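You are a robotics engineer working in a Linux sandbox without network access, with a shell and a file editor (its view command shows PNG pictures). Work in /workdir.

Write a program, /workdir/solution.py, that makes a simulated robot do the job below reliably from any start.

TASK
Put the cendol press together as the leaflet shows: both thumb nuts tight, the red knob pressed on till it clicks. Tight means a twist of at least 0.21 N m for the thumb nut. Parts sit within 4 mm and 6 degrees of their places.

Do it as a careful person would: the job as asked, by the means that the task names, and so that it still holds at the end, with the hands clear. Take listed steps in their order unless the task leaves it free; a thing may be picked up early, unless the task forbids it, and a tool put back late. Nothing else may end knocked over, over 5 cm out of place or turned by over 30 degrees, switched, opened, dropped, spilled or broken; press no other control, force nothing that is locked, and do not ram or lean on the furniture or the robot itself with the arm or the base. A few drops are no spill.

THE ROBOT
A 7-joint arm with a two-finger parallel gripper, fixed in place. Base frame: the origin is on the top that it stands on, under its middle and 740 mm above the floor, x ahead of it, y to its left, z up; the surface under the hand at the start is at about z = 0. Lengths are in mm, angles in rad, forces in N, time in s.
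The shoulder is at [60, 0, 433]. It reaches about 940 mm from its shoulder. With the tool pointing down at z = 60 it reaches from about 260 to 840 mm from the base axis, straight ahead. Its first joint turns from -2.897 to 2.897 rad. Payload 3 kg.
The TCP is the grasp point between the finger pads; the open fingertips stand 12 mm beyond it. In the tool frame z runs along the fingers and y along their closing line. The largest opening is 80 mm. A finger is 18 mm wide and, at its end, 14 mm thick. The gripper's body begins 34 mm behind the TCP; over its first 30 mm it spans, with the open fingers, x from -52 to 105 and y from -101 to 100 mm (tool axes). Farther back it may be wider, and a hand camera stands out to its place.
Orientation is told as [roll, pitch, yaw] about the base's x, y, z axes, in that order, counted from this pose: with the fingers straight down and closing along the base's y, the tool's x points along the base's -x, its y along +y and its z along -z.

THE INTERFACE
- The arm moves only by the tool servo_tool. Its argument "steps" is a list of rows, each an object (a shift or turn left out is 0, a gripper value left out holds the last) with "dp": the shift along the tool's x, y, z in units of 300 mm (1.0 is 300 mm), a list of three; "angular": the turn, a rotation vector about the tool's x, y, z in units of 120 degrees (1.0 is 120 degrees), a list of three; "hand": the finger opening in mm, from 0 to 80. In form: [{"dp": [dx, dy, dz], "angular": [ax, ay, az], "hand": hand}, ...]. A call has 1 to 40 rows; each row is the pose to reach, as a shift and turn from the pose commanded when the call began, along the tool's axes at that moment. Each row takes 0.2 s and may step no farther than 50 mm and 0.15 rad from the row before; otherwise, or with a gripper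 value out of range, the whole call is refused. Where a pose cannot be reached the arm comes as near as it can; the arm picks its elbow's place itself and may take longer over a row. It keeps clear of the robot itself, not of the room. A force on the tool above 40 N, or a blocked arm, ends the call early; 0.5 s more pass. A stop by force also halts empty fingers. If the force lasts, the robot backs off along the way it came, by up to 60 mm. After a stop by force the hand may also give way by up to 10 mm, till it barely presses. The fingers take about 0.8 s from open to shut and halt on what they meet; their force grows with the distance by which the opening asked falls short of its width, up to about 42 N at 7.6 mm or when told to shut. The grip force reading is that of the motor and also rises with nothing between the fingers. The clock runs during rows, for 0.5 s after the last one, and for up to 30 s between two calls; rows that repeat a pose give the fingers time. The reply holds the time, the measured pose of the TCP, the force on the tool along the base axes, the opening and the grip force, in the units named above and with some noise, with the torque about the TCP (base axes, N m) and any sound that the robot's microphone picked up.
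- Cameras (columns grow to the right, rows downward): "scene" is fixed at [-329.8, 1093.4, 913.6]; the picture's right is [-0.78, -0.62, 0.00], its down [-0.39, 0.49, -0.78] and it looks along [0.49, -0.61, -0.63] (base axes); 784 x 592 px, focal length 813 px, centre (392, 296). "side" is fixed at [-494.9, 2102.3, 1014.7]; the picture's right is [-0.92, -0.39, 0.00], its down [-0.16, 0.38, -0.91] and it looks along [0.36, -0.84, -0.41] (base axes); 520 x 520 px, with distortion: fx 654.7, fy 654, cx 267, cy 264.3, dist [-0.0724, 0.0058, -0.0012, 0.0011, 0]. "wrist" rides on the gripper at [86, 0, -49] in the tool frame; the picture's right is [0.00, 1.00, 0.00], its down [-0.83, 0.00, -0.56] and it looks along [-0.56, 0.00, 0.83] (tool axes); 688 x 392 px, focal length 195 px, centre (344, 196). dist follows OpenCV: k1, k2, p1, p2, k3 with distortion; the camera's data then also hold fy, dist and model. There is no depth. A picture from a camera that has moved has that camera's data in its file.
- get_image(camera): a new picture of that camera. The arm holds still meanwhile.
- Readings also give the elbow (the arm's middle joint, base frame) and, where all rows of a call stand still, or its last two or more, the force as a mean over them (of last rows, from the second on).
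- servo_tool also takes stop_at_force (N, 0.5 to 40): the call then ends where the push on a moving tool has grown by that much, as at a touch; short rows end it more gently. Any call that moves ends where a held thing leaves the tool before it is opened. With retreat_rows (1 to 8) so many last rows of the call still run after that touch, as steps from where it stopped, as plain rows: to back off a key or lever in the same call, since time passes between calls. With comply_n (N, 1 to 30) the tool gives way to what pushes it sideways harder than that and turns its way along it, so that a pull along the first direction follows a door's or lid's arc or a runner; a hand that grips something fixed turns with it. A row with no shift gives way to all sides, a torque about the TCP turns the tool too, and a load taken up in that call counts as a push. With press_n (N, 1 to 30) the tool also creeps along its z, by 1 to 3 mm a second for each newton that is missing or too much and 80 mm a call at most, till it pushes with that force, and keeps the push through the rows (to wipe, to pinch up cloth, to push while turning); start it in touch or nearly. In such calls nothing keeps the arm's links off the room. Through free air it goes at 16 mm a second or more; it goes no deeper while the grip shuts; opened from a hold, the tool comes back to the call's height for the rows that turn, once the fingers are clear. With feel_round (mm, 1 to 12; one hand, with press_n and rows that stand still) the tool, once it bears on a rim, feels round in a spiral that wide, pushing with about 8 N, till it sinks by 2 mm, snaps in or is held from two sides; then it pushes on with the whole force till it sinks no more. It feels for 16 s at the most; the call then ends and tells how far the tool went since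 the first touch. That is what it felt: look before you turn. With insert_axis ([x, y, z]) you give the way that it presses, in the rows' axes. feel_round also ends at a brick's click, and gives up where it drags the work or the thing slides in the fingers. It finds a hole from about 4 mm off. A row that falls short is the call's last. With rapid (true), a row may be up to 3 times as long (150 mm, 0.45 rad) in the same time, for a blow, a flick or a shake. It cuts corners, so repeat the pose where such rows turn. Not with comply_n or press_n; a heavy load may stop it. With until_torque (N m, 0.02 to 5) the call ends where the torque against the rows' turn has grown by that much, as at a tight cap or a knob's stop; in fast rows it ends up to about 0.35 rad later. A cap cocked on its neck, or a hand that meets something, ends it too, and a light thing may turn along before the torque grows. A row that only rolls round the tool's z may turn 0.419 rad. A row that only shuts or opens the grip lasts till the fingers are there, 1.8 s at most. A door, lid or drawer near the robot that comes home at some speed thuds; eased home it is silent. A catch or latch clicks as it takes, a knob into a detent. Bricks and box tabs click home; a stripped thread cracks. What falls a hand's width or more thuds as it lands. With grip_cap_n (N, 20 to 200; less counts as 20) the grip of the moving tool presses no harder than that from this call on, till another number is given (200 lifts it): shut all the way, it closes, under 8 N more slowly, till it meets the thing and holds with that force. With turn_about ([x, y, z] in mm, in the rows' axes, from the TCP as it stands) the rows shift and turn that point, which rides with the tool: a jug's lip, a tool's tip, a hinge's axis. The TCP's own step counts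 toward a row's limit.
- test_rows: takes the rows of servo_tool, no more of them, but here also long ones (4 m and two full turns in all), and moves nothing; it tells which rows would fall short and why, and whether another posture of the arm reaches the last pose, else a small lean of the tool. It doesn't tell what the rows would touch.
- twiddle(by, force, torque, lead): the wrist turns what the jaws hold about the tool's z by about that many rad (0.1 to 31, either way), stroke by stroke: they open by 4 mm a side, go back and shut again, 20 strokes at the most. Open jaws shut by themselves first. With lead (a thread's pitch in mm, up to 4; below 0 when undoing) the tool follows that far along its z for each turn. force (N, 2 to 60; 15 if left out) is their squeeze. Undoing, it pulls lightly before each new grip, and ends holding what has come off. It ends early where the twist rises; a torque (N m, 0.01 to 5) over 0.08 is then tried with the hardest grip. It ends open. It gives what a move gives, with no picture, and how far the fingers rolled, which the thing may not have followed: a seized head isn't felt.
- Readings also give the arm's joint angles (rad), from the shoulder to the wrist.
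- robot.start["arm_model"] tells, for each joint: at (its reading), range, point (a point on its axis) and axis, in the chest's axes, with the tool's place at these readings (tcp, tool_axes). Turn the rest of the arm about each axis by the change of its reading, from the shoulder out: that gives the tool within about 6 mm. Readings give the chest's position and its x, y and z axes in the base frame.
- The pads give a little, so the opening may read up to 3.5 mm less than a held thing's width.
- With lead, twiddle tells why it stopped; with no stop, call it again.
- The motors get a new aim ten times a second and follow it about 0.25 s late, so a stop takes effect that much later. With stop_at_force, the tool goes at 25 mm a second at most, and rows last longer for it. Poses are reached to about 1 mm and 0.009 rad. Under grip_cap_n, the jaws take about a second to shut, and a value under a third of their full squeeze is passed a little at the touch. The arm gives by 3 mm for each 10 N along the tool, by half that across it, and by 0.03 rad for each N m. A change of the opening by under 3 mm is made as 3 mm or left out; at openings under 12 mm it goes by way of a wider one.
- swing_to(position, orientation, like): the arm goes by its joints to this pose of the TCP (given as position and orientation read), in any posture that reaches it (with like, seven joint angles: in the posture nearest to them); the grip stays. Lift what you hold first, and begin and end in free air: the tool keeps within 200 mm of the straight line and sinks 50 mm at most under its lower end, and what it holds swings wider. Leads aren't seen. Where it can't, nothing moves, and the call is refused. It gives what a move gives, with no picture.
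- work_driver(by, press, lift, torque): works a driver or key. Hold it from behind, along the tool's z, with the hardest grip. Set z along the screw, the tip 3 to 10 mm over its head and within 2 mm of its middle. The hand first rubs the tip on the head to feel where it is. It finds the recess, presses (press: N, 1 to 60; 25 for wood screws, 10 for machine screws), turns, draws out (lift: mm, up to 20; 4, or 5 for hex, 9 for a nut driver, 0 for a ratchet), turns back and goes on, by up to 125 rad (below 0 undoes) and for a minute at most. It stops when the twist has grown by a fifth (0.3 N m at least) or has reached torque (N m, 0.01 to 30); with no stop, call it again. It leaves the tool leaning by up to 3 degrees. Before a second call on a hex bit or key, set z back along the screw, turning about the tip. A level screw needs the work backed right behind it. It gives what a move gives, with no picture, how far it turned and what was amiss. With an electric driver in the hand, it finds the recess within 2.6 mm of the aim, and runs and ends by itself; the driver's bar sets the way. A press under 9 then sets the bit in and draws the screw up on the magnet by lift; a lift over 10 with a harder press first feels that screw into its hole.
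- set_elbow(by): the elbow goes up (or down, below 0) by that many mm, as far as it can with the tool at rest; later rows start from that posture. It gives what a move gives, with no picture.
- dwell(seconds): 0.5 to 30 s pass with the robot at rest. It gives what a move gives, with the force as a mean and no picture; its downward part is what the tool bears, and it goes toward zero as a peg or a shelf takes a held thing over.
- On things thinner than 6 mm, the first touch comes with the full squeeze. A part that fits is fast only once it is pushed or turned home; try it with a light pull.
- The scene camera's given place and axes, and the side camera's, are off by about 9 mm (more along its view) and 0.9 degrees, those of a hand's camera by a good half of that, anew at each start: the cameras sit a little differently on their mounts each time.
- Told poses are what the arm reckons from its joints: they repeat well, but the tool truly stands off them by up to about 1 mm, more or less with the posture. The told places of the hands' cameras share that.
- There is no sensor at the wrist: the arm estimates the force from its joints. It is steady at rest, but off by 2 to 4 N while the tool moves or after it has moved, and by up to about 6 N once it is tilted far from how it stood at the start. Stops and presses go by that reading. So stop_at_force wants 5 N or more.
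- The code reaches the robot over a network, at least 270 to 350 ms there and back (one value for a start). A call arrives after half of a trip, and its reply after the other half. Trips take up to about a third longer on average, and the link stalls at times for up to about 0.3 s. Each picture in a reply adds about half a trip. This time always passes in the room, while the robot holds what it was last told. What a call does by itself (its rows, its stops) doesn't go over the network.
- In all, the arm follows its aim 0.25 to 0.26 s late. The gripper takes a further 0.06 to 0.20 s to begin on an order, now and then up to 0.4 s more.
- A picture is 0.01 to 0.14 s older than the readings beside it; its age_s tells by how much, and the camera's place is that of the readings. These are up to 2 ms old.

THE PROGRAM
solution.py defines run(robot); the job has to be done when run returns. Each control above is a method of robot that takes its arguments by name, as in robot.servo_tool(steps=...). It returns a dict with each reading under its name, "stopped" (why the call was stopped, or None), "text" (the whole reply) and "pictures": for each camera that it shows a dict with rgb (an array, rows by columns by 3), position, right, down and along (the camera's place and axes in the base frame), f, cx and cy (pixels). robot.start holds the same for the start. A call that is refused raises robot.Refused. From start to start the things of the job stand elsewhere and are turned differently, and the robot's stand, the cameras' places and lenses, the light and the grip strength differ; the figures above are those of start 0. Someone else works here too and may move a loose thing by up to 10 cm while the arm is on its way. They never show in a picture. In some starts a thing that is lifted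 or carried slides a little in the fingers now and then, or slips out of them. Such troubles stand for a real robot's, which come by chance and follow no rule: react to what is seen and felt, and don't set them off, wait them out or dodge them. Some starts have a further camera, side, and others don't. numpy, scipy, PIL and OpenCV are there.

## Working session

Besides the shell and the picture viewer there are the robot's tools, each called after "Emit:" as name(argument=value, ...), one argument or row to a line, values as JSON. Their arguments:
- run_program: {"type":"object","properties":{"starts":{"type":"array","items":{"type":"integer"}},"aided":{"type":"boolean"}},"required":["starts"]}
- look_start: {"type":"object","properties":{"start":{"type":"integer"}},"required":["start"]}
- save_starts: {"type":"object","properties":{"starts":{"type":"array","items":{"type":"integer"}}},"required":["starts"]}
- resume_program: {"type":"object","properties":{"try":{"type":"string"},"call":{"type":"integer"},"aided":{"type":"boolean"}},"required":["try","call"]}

Start 0 reads:
t: 0.0
position: [513.2, 189.2, 311.6]
orientation: [0.0, 0.0, 0.002]
ft_force: [0.0, 0.0, 0.0]
moment: [0.0, 0.0, 0.0]
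width: 80.0
grasp_force: 0.0
joint angles: [0.394, 0.007, 0.002, 2.4, 0.0, 0.735, 0.396]
elbow: [138.0, 33.0, 748.2]
chest position: [-0.0, -0.0, 433.0]
chest axes: [[1.0, 0.0, 0.0], [0.0, 1.0, 0.0], [0.0, 0.0, 1.0]]
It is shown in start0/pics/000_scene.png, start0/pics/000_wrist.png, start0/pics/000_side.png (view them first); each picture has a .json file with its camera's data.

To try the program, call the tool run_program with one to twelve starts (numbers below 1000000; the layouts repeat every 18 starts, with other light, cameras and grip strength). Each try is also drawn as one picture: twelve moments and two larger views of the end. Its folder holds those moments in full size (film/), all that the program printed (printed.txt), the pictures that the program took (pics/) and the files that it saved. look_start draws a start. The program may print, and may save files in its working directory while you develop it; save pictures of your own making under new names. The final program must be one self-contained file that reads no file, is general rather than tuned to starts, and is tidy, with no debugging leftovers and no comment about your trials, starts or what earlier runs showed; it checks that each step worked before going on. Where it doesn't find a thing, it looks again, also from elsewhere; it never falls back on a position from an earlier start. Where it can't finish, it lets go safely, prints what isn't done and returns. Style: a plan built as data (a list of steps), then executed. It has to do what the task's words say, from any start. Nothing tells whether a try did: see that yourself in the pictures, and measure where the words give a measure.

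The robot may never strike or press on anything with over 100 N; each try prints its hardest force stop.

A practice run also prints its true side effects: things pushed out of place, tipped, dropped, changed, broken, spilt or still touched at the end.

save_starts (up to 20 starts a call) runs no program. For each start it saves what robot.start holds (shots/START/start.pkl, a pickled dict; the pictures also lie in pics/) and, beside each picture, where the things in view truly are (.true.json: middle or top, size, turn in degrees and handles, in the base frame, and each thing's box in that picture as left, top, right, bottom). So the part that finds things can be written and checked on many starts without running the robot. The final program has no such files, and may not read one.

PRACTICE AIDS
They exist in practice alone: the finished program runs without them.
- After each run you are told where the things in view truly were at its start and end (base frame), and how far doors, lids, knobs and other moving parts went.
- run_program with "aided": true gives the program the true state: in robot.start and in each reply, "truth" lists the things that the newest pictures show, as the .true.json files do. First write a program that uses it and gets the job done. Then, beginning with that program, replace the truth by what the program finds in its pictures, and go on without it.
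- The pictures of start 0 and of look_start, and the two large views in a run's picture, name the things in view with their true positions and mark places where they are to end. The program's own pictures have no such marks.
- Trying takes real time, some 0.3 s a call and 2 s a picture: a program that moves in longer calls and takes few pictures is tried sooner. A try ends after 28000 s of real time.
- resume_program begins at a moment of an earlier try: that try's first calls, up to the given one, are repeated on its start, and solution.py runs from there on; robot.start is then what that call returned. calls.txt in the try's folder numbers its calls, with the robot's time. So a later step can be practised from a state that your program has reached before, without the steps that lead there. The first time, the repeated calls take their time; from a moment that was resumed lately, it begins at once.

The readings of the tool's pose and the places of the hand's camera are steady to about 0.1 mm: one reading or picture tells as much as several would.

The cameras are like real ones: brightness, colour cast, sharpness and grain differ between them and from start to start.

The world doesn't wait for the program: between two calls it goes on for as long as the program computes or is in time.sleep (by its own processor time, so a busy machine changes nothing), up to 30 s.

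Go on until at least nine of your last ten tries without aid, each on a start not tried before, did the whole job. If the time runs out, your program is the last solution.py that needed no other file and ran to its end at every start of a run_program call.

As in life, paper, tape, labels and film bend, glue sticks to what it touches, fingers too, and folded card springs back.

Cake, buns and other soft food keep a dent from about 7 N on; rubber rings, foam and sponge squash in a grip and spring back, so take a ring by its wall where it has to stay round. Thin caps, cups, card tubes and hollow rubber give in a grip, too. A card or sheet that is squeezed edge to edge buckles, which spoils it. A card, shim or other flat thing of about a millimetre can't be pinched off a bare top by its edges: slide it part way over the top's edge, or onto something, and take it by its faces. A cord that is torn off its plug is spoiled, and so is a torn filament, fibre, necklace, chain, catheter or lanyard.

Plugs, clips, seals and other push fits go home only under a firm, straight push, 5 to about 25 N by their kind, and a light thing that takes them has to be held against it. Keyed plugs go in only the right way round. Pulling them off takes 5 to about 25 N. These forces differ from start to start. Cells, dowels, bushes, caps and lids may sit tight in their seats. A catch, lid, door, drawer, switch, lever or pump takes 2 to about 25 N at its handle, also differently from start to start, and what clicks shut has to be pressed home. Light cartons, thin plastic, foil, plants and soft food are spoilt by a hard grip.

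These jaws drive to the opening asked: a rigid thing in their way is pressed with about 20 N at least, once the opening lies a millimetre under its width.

```bash
cd /workdir && ls -laR . | head -50 && cat start0/pics/*.json
```

```text
.:
total 16
drwxr-xr-x  4 agent agent 4096 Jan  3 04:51 .
drwxr-xr-x 22 root  root  4096 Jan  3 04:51 ..
drwxr-xr-x  2 agent agent 4096 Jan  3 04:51 pics
drwxr-xr-x  3 agent agent 4096 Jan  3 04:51 start0

./pics:
total 8
drwxr-xr-x 2 agent agent 4096 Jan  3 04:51 .
drwxr-xr-x 4 agent agent 4096 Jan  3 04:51 ..

./start0:
total 12
drwxr-xr-x 3 agent agent 4096 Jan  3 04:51 .
drwxr-xr-x 4 agent agent 4096 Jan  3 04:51 ..
drwxr-xr-x 2 agent agent 4096 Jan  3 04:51 pics

./start0/pics:
total 1444
drwxr-xr-x 2 agent agent   4096 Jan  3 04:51 .
drwxr-xr-x 3 agent agent   4096 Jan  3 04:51 ..
-rw-r--r-- 1 agent agent    195 Jan  1  1970 000_scene.json
-rw-r--r-- 1 agent agent 617621 Jan  1  1970 000_scene.png
-rw-r--r-- 1 agent agent    278 Jan  1  1970 000_side.json
-rw-r--r-- 1 agent agent 404102 Jan  1  1970 000_side.png
-rw-r--r-- 1 agent agent    191 Jan  1  1970 000_wrist.json
-rw-r--r-- 1 agent agent 431923 Jan  1  1970 000_wrist.png
{"position": [-329.8, 1093.4, 913.6], "right": [-0.7811, -0.6244, 0.0], "down": [-0.3907, 0.4888, -0.78], "along": [0.487, -0.6093, -0.6257], "f": 813.3, "cx": 392.0, "cy": 296.0, "age_s": 0.092}{"position": [-494.9, 2102.3, 1014.7], "right": [-0.9199, -0.3921, 0.0], "down": [-0.1609, 0.3776, -0.9119], "along": [0.3576, -0.8389, -0.4104], "f": 654.7, "cx": 267.0, "cy": 264.3, "fy": 654.0, "dist": [-0.0724, 0.0058, -0.0012, 0.0011, 0], "model": "radial", "age_s": 0.043}{"position": [427.8, 189.1, 360.9], "right": [-0.0016, 1.0, 0.0013], "down": [0.8275, 0.0007, 0.5614], "along": [0.5614, 0.002, -0.8275], "f":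 195.3, "cx": 344.0, "cy": 196.0, "age_s": 0.018}
```

View /workdir/start0/pics/000_scene.png

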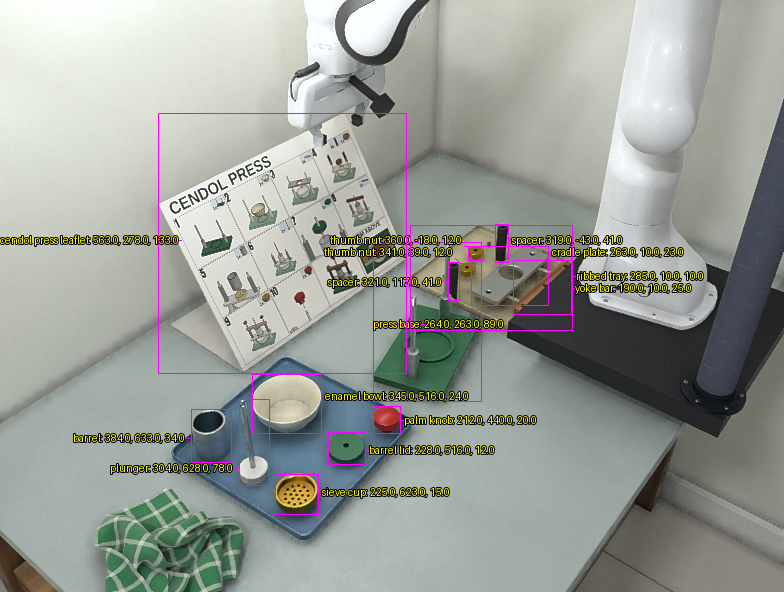

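View /workdir/start0/pics/000_wrist.png

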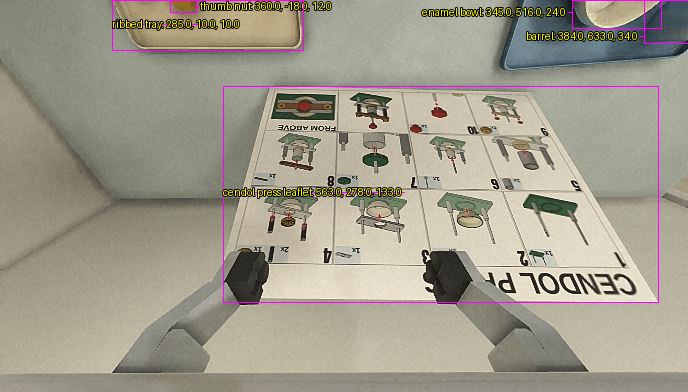

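View /workdir/start0/pics/000_side.png

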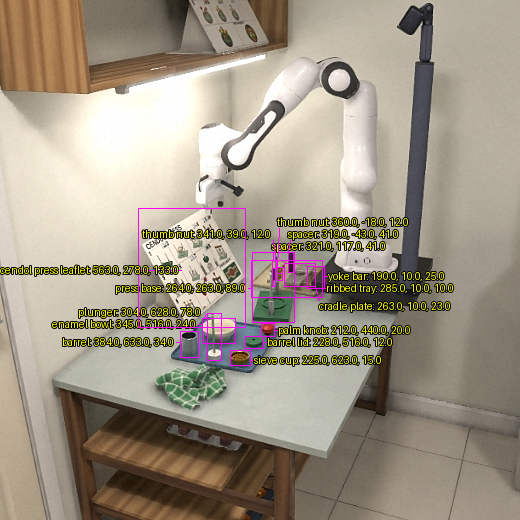

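Emit:
save_starts(
  starts=[0,1,2,3,4,5,6,7,8,9,10,11,12,13,14,15,16,17],
)

```text
shots/0: start.pkl, pics/000_scene.true.json, pics/000_wrist.true.json, pics/000_side.true.json
shots/1: start.pkl, pics/000_scene.true.json, pics/000_wrist.true.json, pics/000_side.true.json
shots/2: start.pkl, pics/000_scene.true.json, pics/000_wrist.true.json, pics/000_side.true.json
shots/3: start.pkl, pics/000_scene.true.json, pics/000_wrist.true.json, pics/000_side.true.json
shots/4: start.pkl, pics/000_scene.true.json, pics/000_wrist.true.json, pics/000_side.true.json
shots/5: start.pkl, pics/000_scene.true.json, pics/000_wrist.true.json, pics/000_side.true.json
shots/6: start.pkl, pics/000_scene.true.json, pics/000_wrist.true.json, pics/000_side.true.json
shots/7: start.pkl, pics/000_scene.true.json, pics/000_wrist.true.json, pics/000_side.true.json
shots/8: start.pkl, pics/000_scene.true.json, pics/000_wrist.true.json, pics/000_side.true.json
shots/9: start.pkl, pics/000_scene.true.json, pics/000_wrist.true.json, pics/000_side.true.json
shots/10: start.pkl, pics/000_scene.true.json, pics/000_wrist.true.json, pics/000_side.true.json
shots/11: start.pkl, pics/000_scene.true.json, pics/000_wrist.true.json, pics/000_side.true.json
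shots/12: start.pkl, pics/000_scene.true.json, pics/000_wrist.true.json, pics/000_side.true.json
shots/13: start.pkl, pics/000_scene.true.json, pics/000_wrist.true.json, pics/000_side.true.json
shots/14: start.pkl, pics/000_scene.true.json, pics/000_wrist.true.json, pics/000_side.true.json
shots/15: start.pkl, pics/000_scene.true.json, pics/000_wrist.true.json, pics/000_side.true.json
shots/16: start.pkl, pics/000_scene.true.json, pics/000_wrist.true.json, pics/000_side.true.json
shots/17: start.pkl, pics/000_scene.true.json, pics/000_wrist.true.json, pics/000_side.true.json
```

```bash
cd /workdir; nproc; free -g; python3 -c "import cv2, scipy, numpy; print(cv2.__version__, scipy.__version__, numpy.__version__)"; pip list 2>/dev/null; ls -R shots | head -30; cat shots/0/pics/*scene*.true.json
```

```text
2
               total        used        free      shared  buff/cache   available
Mem:               3           0           3           0           0           3
Swap:              0           0           0
4.12.0 1.16.1 2.3.5
shots:
0
1
10
11
12
13
14
15
16
17
2
3
4
5
6
7
8
9

shots/0:
pics
start.pkl

shots/0/pics:
000_scene.json
000_scene.png
000_scene.true.json
000_side.json
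000_side.png
{"time_s": 0.0, "things": [{"name": "press base", "centre": [264.0, 263.0, 89.0], "size": [200.0, 120.0, 178.0], "yaw": -74.0, "tilt": 0, "foot_top_z": [0.0, 178.0], "box": [373, 242, 481, 401]}, {"name": "enamel bowl", "centre": [345.0, 516.0, 24.0], "size": [104.0, 101.0, 41.0], "yaw": 147.0, "tilt": 0, "foot_top_z": [4.0, 45.0], "box": [252, 374, 321, 433]}, {"name": "spacer", "centre": [321.0, 117.0, 41.0], "size": [20.0, 20.0, 74.0], "yaw": 26.0, "tilt": 0, "foot_top_z": [4.0, 78.0], "box": [448, 262, 459, 300]}, {"name": "spacer", "centre": [319.0, -43.0, 41.0], "size": [20.0, 20.0, 74.0], "yaw": -59.0, "tilt": 0, "foot_top_z": [4.0, 78.0], "box": [495, 224, 508, 262]}, {"name": "cradle plate", "centre": [263.0, 10.0, 23.0], "size": [184.0, 58.0, 8.0], "yaw": -90.0, "tilt": 0, "foot_top_z": [19.0, 27.0], "box": [471, 246, 548, 305]}, {"name": "yoke bar", "centre": [190.0, 10.0, 25.0], "size": [184.0, 28.0, 12.0], "yaw": -90.0, "tilt": 0, "foot_top_z": [19.0, 31.0], "box": [513, 260, 571, 314]}, {"name": "sieve cup", "centre": [225.0, 623.0, 15.0], "size": [58.0, 58.0, 21.0], "yaw": -86.0, "tilt": 0, "foot_top_z": [4.0, 25.0], "box": [275, 474, 318, 514]}, {"name": "barrel", "centre": [384.0, 633.0, 34.0], "size": [49.0, 48.0, 60.0], "yaw": -86.0, "tilt": 0, "foot_top_z": [4.0, 64.0], "box": [191, 409, 231, 462]}, {"name": "plunger", "centre": [304.0, 628.0, 78.0], "size": [41.0, 41.0, 148.0], "yaw": -86.0, "tilt": 0, "foot_top_z": [4.0, 152.0], "box": [239, 399, 269, 485]}, {"name": "barrel lid", "centre": [228.0, 516.0, 12.0], "size": [54.0, 51.0, 16.0], "yaw": -73.0, "tilt": 0, "foot_top_z": [4.0, 20.0], "box": [328, 432, 365, 464]}, {"name": "thumb nut", "centre": [341.0, 39.0, 12.0], "size": [30.0, 29.0, 16.0], "yaw": 89.0, "tilt": 0, "foot_top_z":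 [4.0, 20.0], "box": [459, 263, 475, 277]}, {"name": "thumb nut", "centre": [360.0, -18.0, 12.0], "size": [30.0, 29.0, 16.0], "yaw": -90.0, "tilt": 0, "foot_top_z": [4.0, 20.0], "box": [468, 246, 483, 260]}, {"name": "palm knob", "centre": [212.0, 440.0, 20.0], "size": [40.0, 40.0, 31.0], "yaw": 16.0, "tilt": 0, "foot_top_z": [4.0, 35.0], "box": [373, 406, 400, 433]}, {"name": "cendol press leaflet", "centre": [563.0, 278.0, 133.0], "size": [420.0, 193.0, 265.0], "yaw": -91.0, "tilt": 0, "foot_top_z": [0.0, 265.0], "box": [158, 113, 406, 373]}, {"name": "ribbed tray", "centre": [285.0, 10.0, 10.0], "size": [240.0, 260.0, 19.0], "yaw": -90.0, "tilt": 0, "foot_top_z": [0.0, 19.0], "box": [410, 225, 572, 330]}]}
```

```bash
cd /workdir && cat > /tmp/a.py <<'E'
import pickle, json, numpy as np
from PIL import Image
d=pickle.load(open('shots/0/start.pkl','rb'))
for k,v in d.items():
    if k=='pictures':
        for c,p in v.items(): print(c,{a:(b if a!='rgb' else b.shape) for a,b in p.items()})
    else: print(k,v)
for s in range(18):
    d=pickle.load(open(f'shots/{s}/start.pkl','rb'))
    print('---',s,d['position'],d['orientation'],d['joint angles'] if 'joint angles' in d else '', list(d['pictures']), d['pictures']['scene']['position'], d['pictures']['scene']['f'],d['pictures']['wrist']['f'])
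    th={}
    for c in ['scene']:
        for t in json.load(open(f'shots/{s}/pics/000_{c}.true.json'))['things']:
            print('   ',t['name'],t['centre'],t['size'],t['yaw'],t['tilt'],t['foot_top_z'])
E
python3 /tmp/a.py
```

```text
stopped None
text t: 0.0
position: [513.2, 189.2, 311.6]
orientation: [0.0, 0.0, 0.002]
ft_force: [0.0, 0.0, 0.0]
moment: [0.0, 0.0, 0.0]
width: 80.0
grasp_force: 0.0
joint angles: [0.394, 0.007, 0.002, 2.4, 0.0, 0.735, 0.396]
elbow: [138.0, 33.0, 748.2]
chest position: [-0.0, -0.0, 433.0]
chest axes: [[1.0, 0.0, 0.0], [0.0, 1.0, 0.0], [0.0, 0.0, 1.0]]
t 0.0
position [513.2, 189.2, 311.6]
orientation [0.0, 0.0, 0.002]
ft_force [0.0, 0.0, 0.0]
moment [0.0, 0.0, 0.0]
width 80.0
grasp_force 0.0
joint angles [0.394, 0.007, 0.002, 2.4, 0.0, 0.735, 0.396]
elbow [138.0, 33.0, 748.2]
chest position [-0.0, -0.0, 433.0]
chest axes [[1.0, 0.0, 0.0], [0.0, 1.0, 0.0], [0.0, 0.0, 1.0]]
scene {'position': array([-329.8, 1093.4,  913.6]), 'right': array([-0.7811, -0.6244,  0.    ]), 'down': array([-0.3907,  0.4888, -0.78  ]), 'along': array([ 0.487 , -0.6093, -0.6257]), 'f': 813.3, 'cx': 392.0, 'cy': 296.0, 'age_s': 0.092, 'rgb': (592, 784, 3)}
wrist {'position': array([427.8, 189.1, 360.9]), 'right': array([-0.0016,  1.    ,  0.0013]), 'down': array([8.275e-01, 7.000e-04, 5.614e-01]), 'along': array([ 0.5614,  0.002 , -0.8275]), 'f': 195.3, 'cx': 344.0, 'cy': 196.0, 'age_s': 0.018, 'rgb': (392, 688, 3)}
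side {'position': array([-494.9, 2102.3, 1014.7]), 'right': array([-0.9199, -0.3921,  0.    ]), 'down': array([-0.1609,  0.3776, -0.9119]), 'along': array([ 0.3576, -0.8389, -0.4104]), 'f': 654.7, 'cx': 267.0, 'cy': 264.3, 'fy': 654.0, 'dist': array([-0.0724,  0.0058, -0.0012,  0.0011,  0.    ]), 'model': 'radial', 'age_s': 0.043, 'rgb': (520, 520, 3)}
arm_model {'at': [0.39427, 0.00681, 0.00192, 2.40053, -0.00035, 0.73461, 0.39549], 'range': [[-2.86234, 2.86234], [-1.72788, 1.72788], [-2.86234, 2.86234], [0.10472, 3.03687], [-2.86234, 2.86234], [-0.57596, 3.12414], [-3.64774, 2.07694]], 'point': [[60.0, 0.0, 0.0], [60.0, 0.0, 0.0], [62.0, 0.8, 316.0], [138.1, 32.7, 315.5], [432.0, 155.6, 85.7], [432.0, 155.6, 85.7], [513.1, 189.5, -21.4]], 'axis': [[0.0, 0.0, 1.0], [-0.3841, 0.9233, 0.0], [0.0063, 0.0026, 1.0], [-0.3858, 0.9226, 0.0], [0.6181, 0.2585, -0.7423], [-0.3861, 0.9225, -0.0002], [-0.0003, -0.0004, -1.0]], 'slides': [False, False, False, False, False, False, False], 'tcp': [513.1, 189.4, -121.4], 'tool_axes': [[-1.0, -0.0009, 0.0003], [-0.0009, 1.0, -0.0004], [-0.0003, -0.0004, -1.0]]}
--- 0 [513.2, 189.2, 311.6] [0.0, 0.0, 0.002] [0.394, 0.007, 0.002, 2.4, 0.0, 0.735, 0.396] ['scene', 'wrist', 'side'] [-329.8 1093.4  913.6] 813.3 195.3
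    press base [264.0, 263.0, 89.0] [200.0, 120.0, 178.0] -74.0 0 [0.0, 178.0]
    enamel bowl [345.0, 516.0, 24.0] [104.0, 101.0, 41.0] 147.0 0 [4.0, 45.0]
    spacer [321.0, 117.0, 41.0] [20.0, 20.0, 74.0] 26.0 0 [4.0, 78.0]
    spacer [319.0, -43.0, 41.0] [20.0, 20.0, 74.0] -59.0 0 [4.0, 78.0]
    cradle plate [263.0, 10.0, 23.0] [184.0, 58.0, 8.0] -90.0 0 [19.0, 27.0]
    yoke bar [190.0, 10.0, 25.0] [184.0, 28.0, 12.0] -90.0 0 [19.0, 31.0]
    sieve cup [225.0, 623.0, 15.0] [58.0, 58.0, 21.0] -86.0 0 [4.0, 25.0]
    barrel [384.0, 633.0, 34.0] [49.0, 48.0, 60.0] -86.0 0 [4.0, 64.0]
    plunger [304.0, 628.0, 78.0] [41.0, 41.0, 148.0] -86.0 0 [4.0, 152.0]
    barrel lid [228.0, 516.0, 12.0] [54.0, 51.0, 16.0] -73.0 0 [4.0, 20.0]
    thumb nut [341.0, 39.0, 12.0] [30.0, 29.0, 16.0] 89.0 0 [4.0, 20.0]
    thumb nut [360.0, -18.0, 12.0] [30.0, 29.0, 16.0] -90.0 0 [4.0, 20.0]
    palm knob [212.0, 440.0, 20.0] [40.0, 40.0, 31.0] 16.0 0 [4.0, 35.0]
    cendol press leaflet [563.0, 278.0, 133.0] [420.0, 193.0, 265.0] -91.0 0 [0.0, 265.0]
    ribbed tray [285.0, 10.0, 10.0] [240.0, 260.0, 19.0] -90.0 0 [0.0, 19.0]
--- 1 [-71.9, 464.4, 356.8] [0.003, 0.0, 0.0] [0.915, -0.161, 0.925, 2.388, 0.169, 0.855, 1.721] ['scene', 'wrist', 'side'] [-186.8 1102.2 1029.8] 813.3 195.3
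    press base [319.0, 336.0, 89.0] [200.0, 120.0, 178.0] -168.0 0 [0.0, 178.0]
    enamel bowl [360.0, 526.0, 24.0] [104.0, 101.0, 41.0] -88.0 0 [4.0, 45.0]
    spacer [230.0, 199.0, 37.0] [20.0, 20.0, 74.0] -31.0 0 [0.0, 74.0]
    spacer [368.0, -19.0, 41.0] [20.0, 20.0, 74.0] -91.0 0 [4.0, 78.0]
    cradle plate [272.0, 58.0, 23.0] [184.0, 58.0, 8.0] -91.0 0 [19.0, 27.0]
    yoke bar [199.0, 59.0, 25.0] [184.0, 28.0, 12.0] -91.0 0 [19.0, 31.0]
    sieve cup [220.0, 662.0, 15.0] [58.0, 58.0, 21.0] -88.0 0 [4.0, 25.0]
    barrel [380.0, 669.0, 34.0] [49.0, 48.0, 60.0] -88.0 0 [4.0, 64.0]
    plunger [300.0, 666.0, 78.0] [41.0, 41.0, 148.0] -88.0 0 [4.0, 152.0]
    barrel lid [223.0, 580.0, 12.0] [54.0, 51.0, 16.0] -88.0 0 [4.0, 20.0]
    thumb nut [349.0, 156.0, 12.0] [30.0, 29.0, 16.0] -20.0 0 [4.0, 20.0]
    thumb nut [369.0, 28.0, 12.0] [30.0, 29.0, 16.0] -91.0 0 [4.0, 20.0]
    palm knob [267.0, 489.0, 20.0] [40.0, 40.0, 31.0] -112.0 0 [4.0, 35.0]
--- 2 [513.8, -17.2, 351.7] [0.0, -0.002, -0.002] [-0.045, -0.171, 0.007, 2.487, 0.002, 0.824, -0.038] ['scene', 'wrist', 'side'] [408.6 531.6 827.3] 556.7 195.3
    press base [329.0, -115.0, 89.0] [200.0, 120.0, 178.0] -76.0 0 [0.0, 178.0]
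    enamel bowl [528.0, 10.0, 24.0] [104.0, 101.0, 41.0] -39.0 0 [4.0, 45.0]
    spacer [246.0, -271.0, 41.0] [20.0, 20.0, 74.0] -137.0 0 [4.0, 78.0]
    spacer [137.0, -374.0, 41.0] [20.0, 20.0, 74.0] -137.0 0 [4.0, 78.0]
    cradle plate [125.0, -252.0, 23.0] [184.0, 58.0, 8.0] -137.0 0 [19.0, 27.0]
    yoke bar [75.0, -199.0, 25.0] [184.0, 28.0, 12.0] -137.0 0 [19.0, 31.0]
    sieve cup [523.0, 215.0, 15.0] [58.0, 58.0, 21.0] -138.0 0 [4.0, 25.0]
    barrel [631.0, 97.0, 34.0] [49.0, 48.0, 60.0] -138.0 0 [4.0, 64.0]
    plunger [577.0, 156.0, 78.0] [41.0, 41.0, 148.0] -138.0 0 [4.0, 152.0]
    barrel lid [463.0, 160.0, 12.0] [54.0, 51.0, 16.0] -138.0 0 [4.0, 20.0]
    thumb nut [212.0, -303.0, 12.0] [30.0, 29.0, 16.0] -137.0 0 [4.0, 20.0]
    thumb nut [172.0, -342.0, 12.0] [30.0, 29.0, 16.0] -137.0 0 [4.0, 20.0]
    palm knob [402.0, 105.0, 20.0] [40.0, 40.0, 31.0] -138.0 0 [4.0, 35.0]
    draining tray [513.0, 104.0, 7.0] [260.0, 260.0, 14.0] -138.0 0 [0.0, 14.0]
    cendol press leaflet [462.0, -313.0, 133.0] [420.0, 193.0, 265.0] -133.0 0 [0.0, 265.0]
--- 3 [125.2, 437.0, 255.0] [0.0, 0.0, 0.0] [1.414, 0.007, 0.009, 2.592, 0.0, 0.541, 1.422] ['scene', 'wrist', 'side'] [432.3 661.7 861.2] 571.8 195.3
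    press base [309.0, 169.0, 89.0] [200.0, 120.0, 178.0] -112.0 0 [0.0, 178.0]
    enamel bowl [355.0, 382.0, 24.0] [104.0, 101.0, 41.0] -91.0 0 [4.0, 45.0]
    spacer [321.0, -4.0, 41.0] [20.0, 20.0, 74.0] 33.0 0 [4.0, 78.0]
    spacer [339.0, -178.0, 41.0] [20.0, 20.0, 74.0] 45.0 0 [4.0, 78.0]
    cradle plate [263.0, -90.0, 23.0] [184.0, 58.0, 8.0] -90.0 0 [19.0, 27.0]
    yoke bar [190.0, -90.0, 25.0] [184.0, 28.0, 12.0] -90.0 0 [19.0, 31.0]
    sieve cup [223.0, 527.0, 15.0] [58.0, 58.0, 21.0] -91.0 0 [4.0, 25.0]
    barrel [383.0, 524.0, 34.0] [49.0, 48.0, 60.0] -91.0 0 [4.0, 64.0]
    plunger [315.0, 491.0, 78.0] [41.0, 41.0, 148.0] -80.0 0 [4.0, 152.0]
    barrel lid [221.0, 445.0, 12.0] [54.0, 51.0, 16.0] -91.0 0 [4.0, 20.0]
    thumb nut [360.0, -62.0, 12.0] [30.0, 29.0, 16.0] -90.0 0 [4.0, 20.0]
    thumb nut [360.0, -118.0, 12.0] [30.0, 29.0, 16.0] -90.0 0 [4.0, 20.0]
    palm knob [210.0, 363.0, 20.0] [40.0, 40.0, 31.0] 92.0 0 [4.0, 35.0]
    draining tray [296.0, 444.0, 7.0] [260.0, 260.0, 14.0] -91.0 0 [0.0, 14.0]Traceback (most recent call last):
  File "/tmp/a.py", line 14, in <module>
    print('   ',t['name'],t['centre'],t['size'],t['yaw'],t['tilt'],t['foot_top_z'])
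                                      ~^^^^^^^^
KeyError: 'size'
```

```bash
cd /workdir && mkdir -p v && python3 -c "
from PIL import Image
for k in range(3):
    W=Image.new('RGB',(784*3,592*2))
    for i in range(6):
        W.paste(Image.open(f'shots/{k*6+i}/pics/000_scene.png'),((i%3)*784,(i//3)*592))
    W.save(f'v/sc{k}.png')
im=Image.open('shots/0/pics/000_wrist.png').rotate(180).crop((20,80,480,320)).resize((1840,960),Image.LANCZOS); im.save('v/leaf.png')
"
```

```text
(no output)
```

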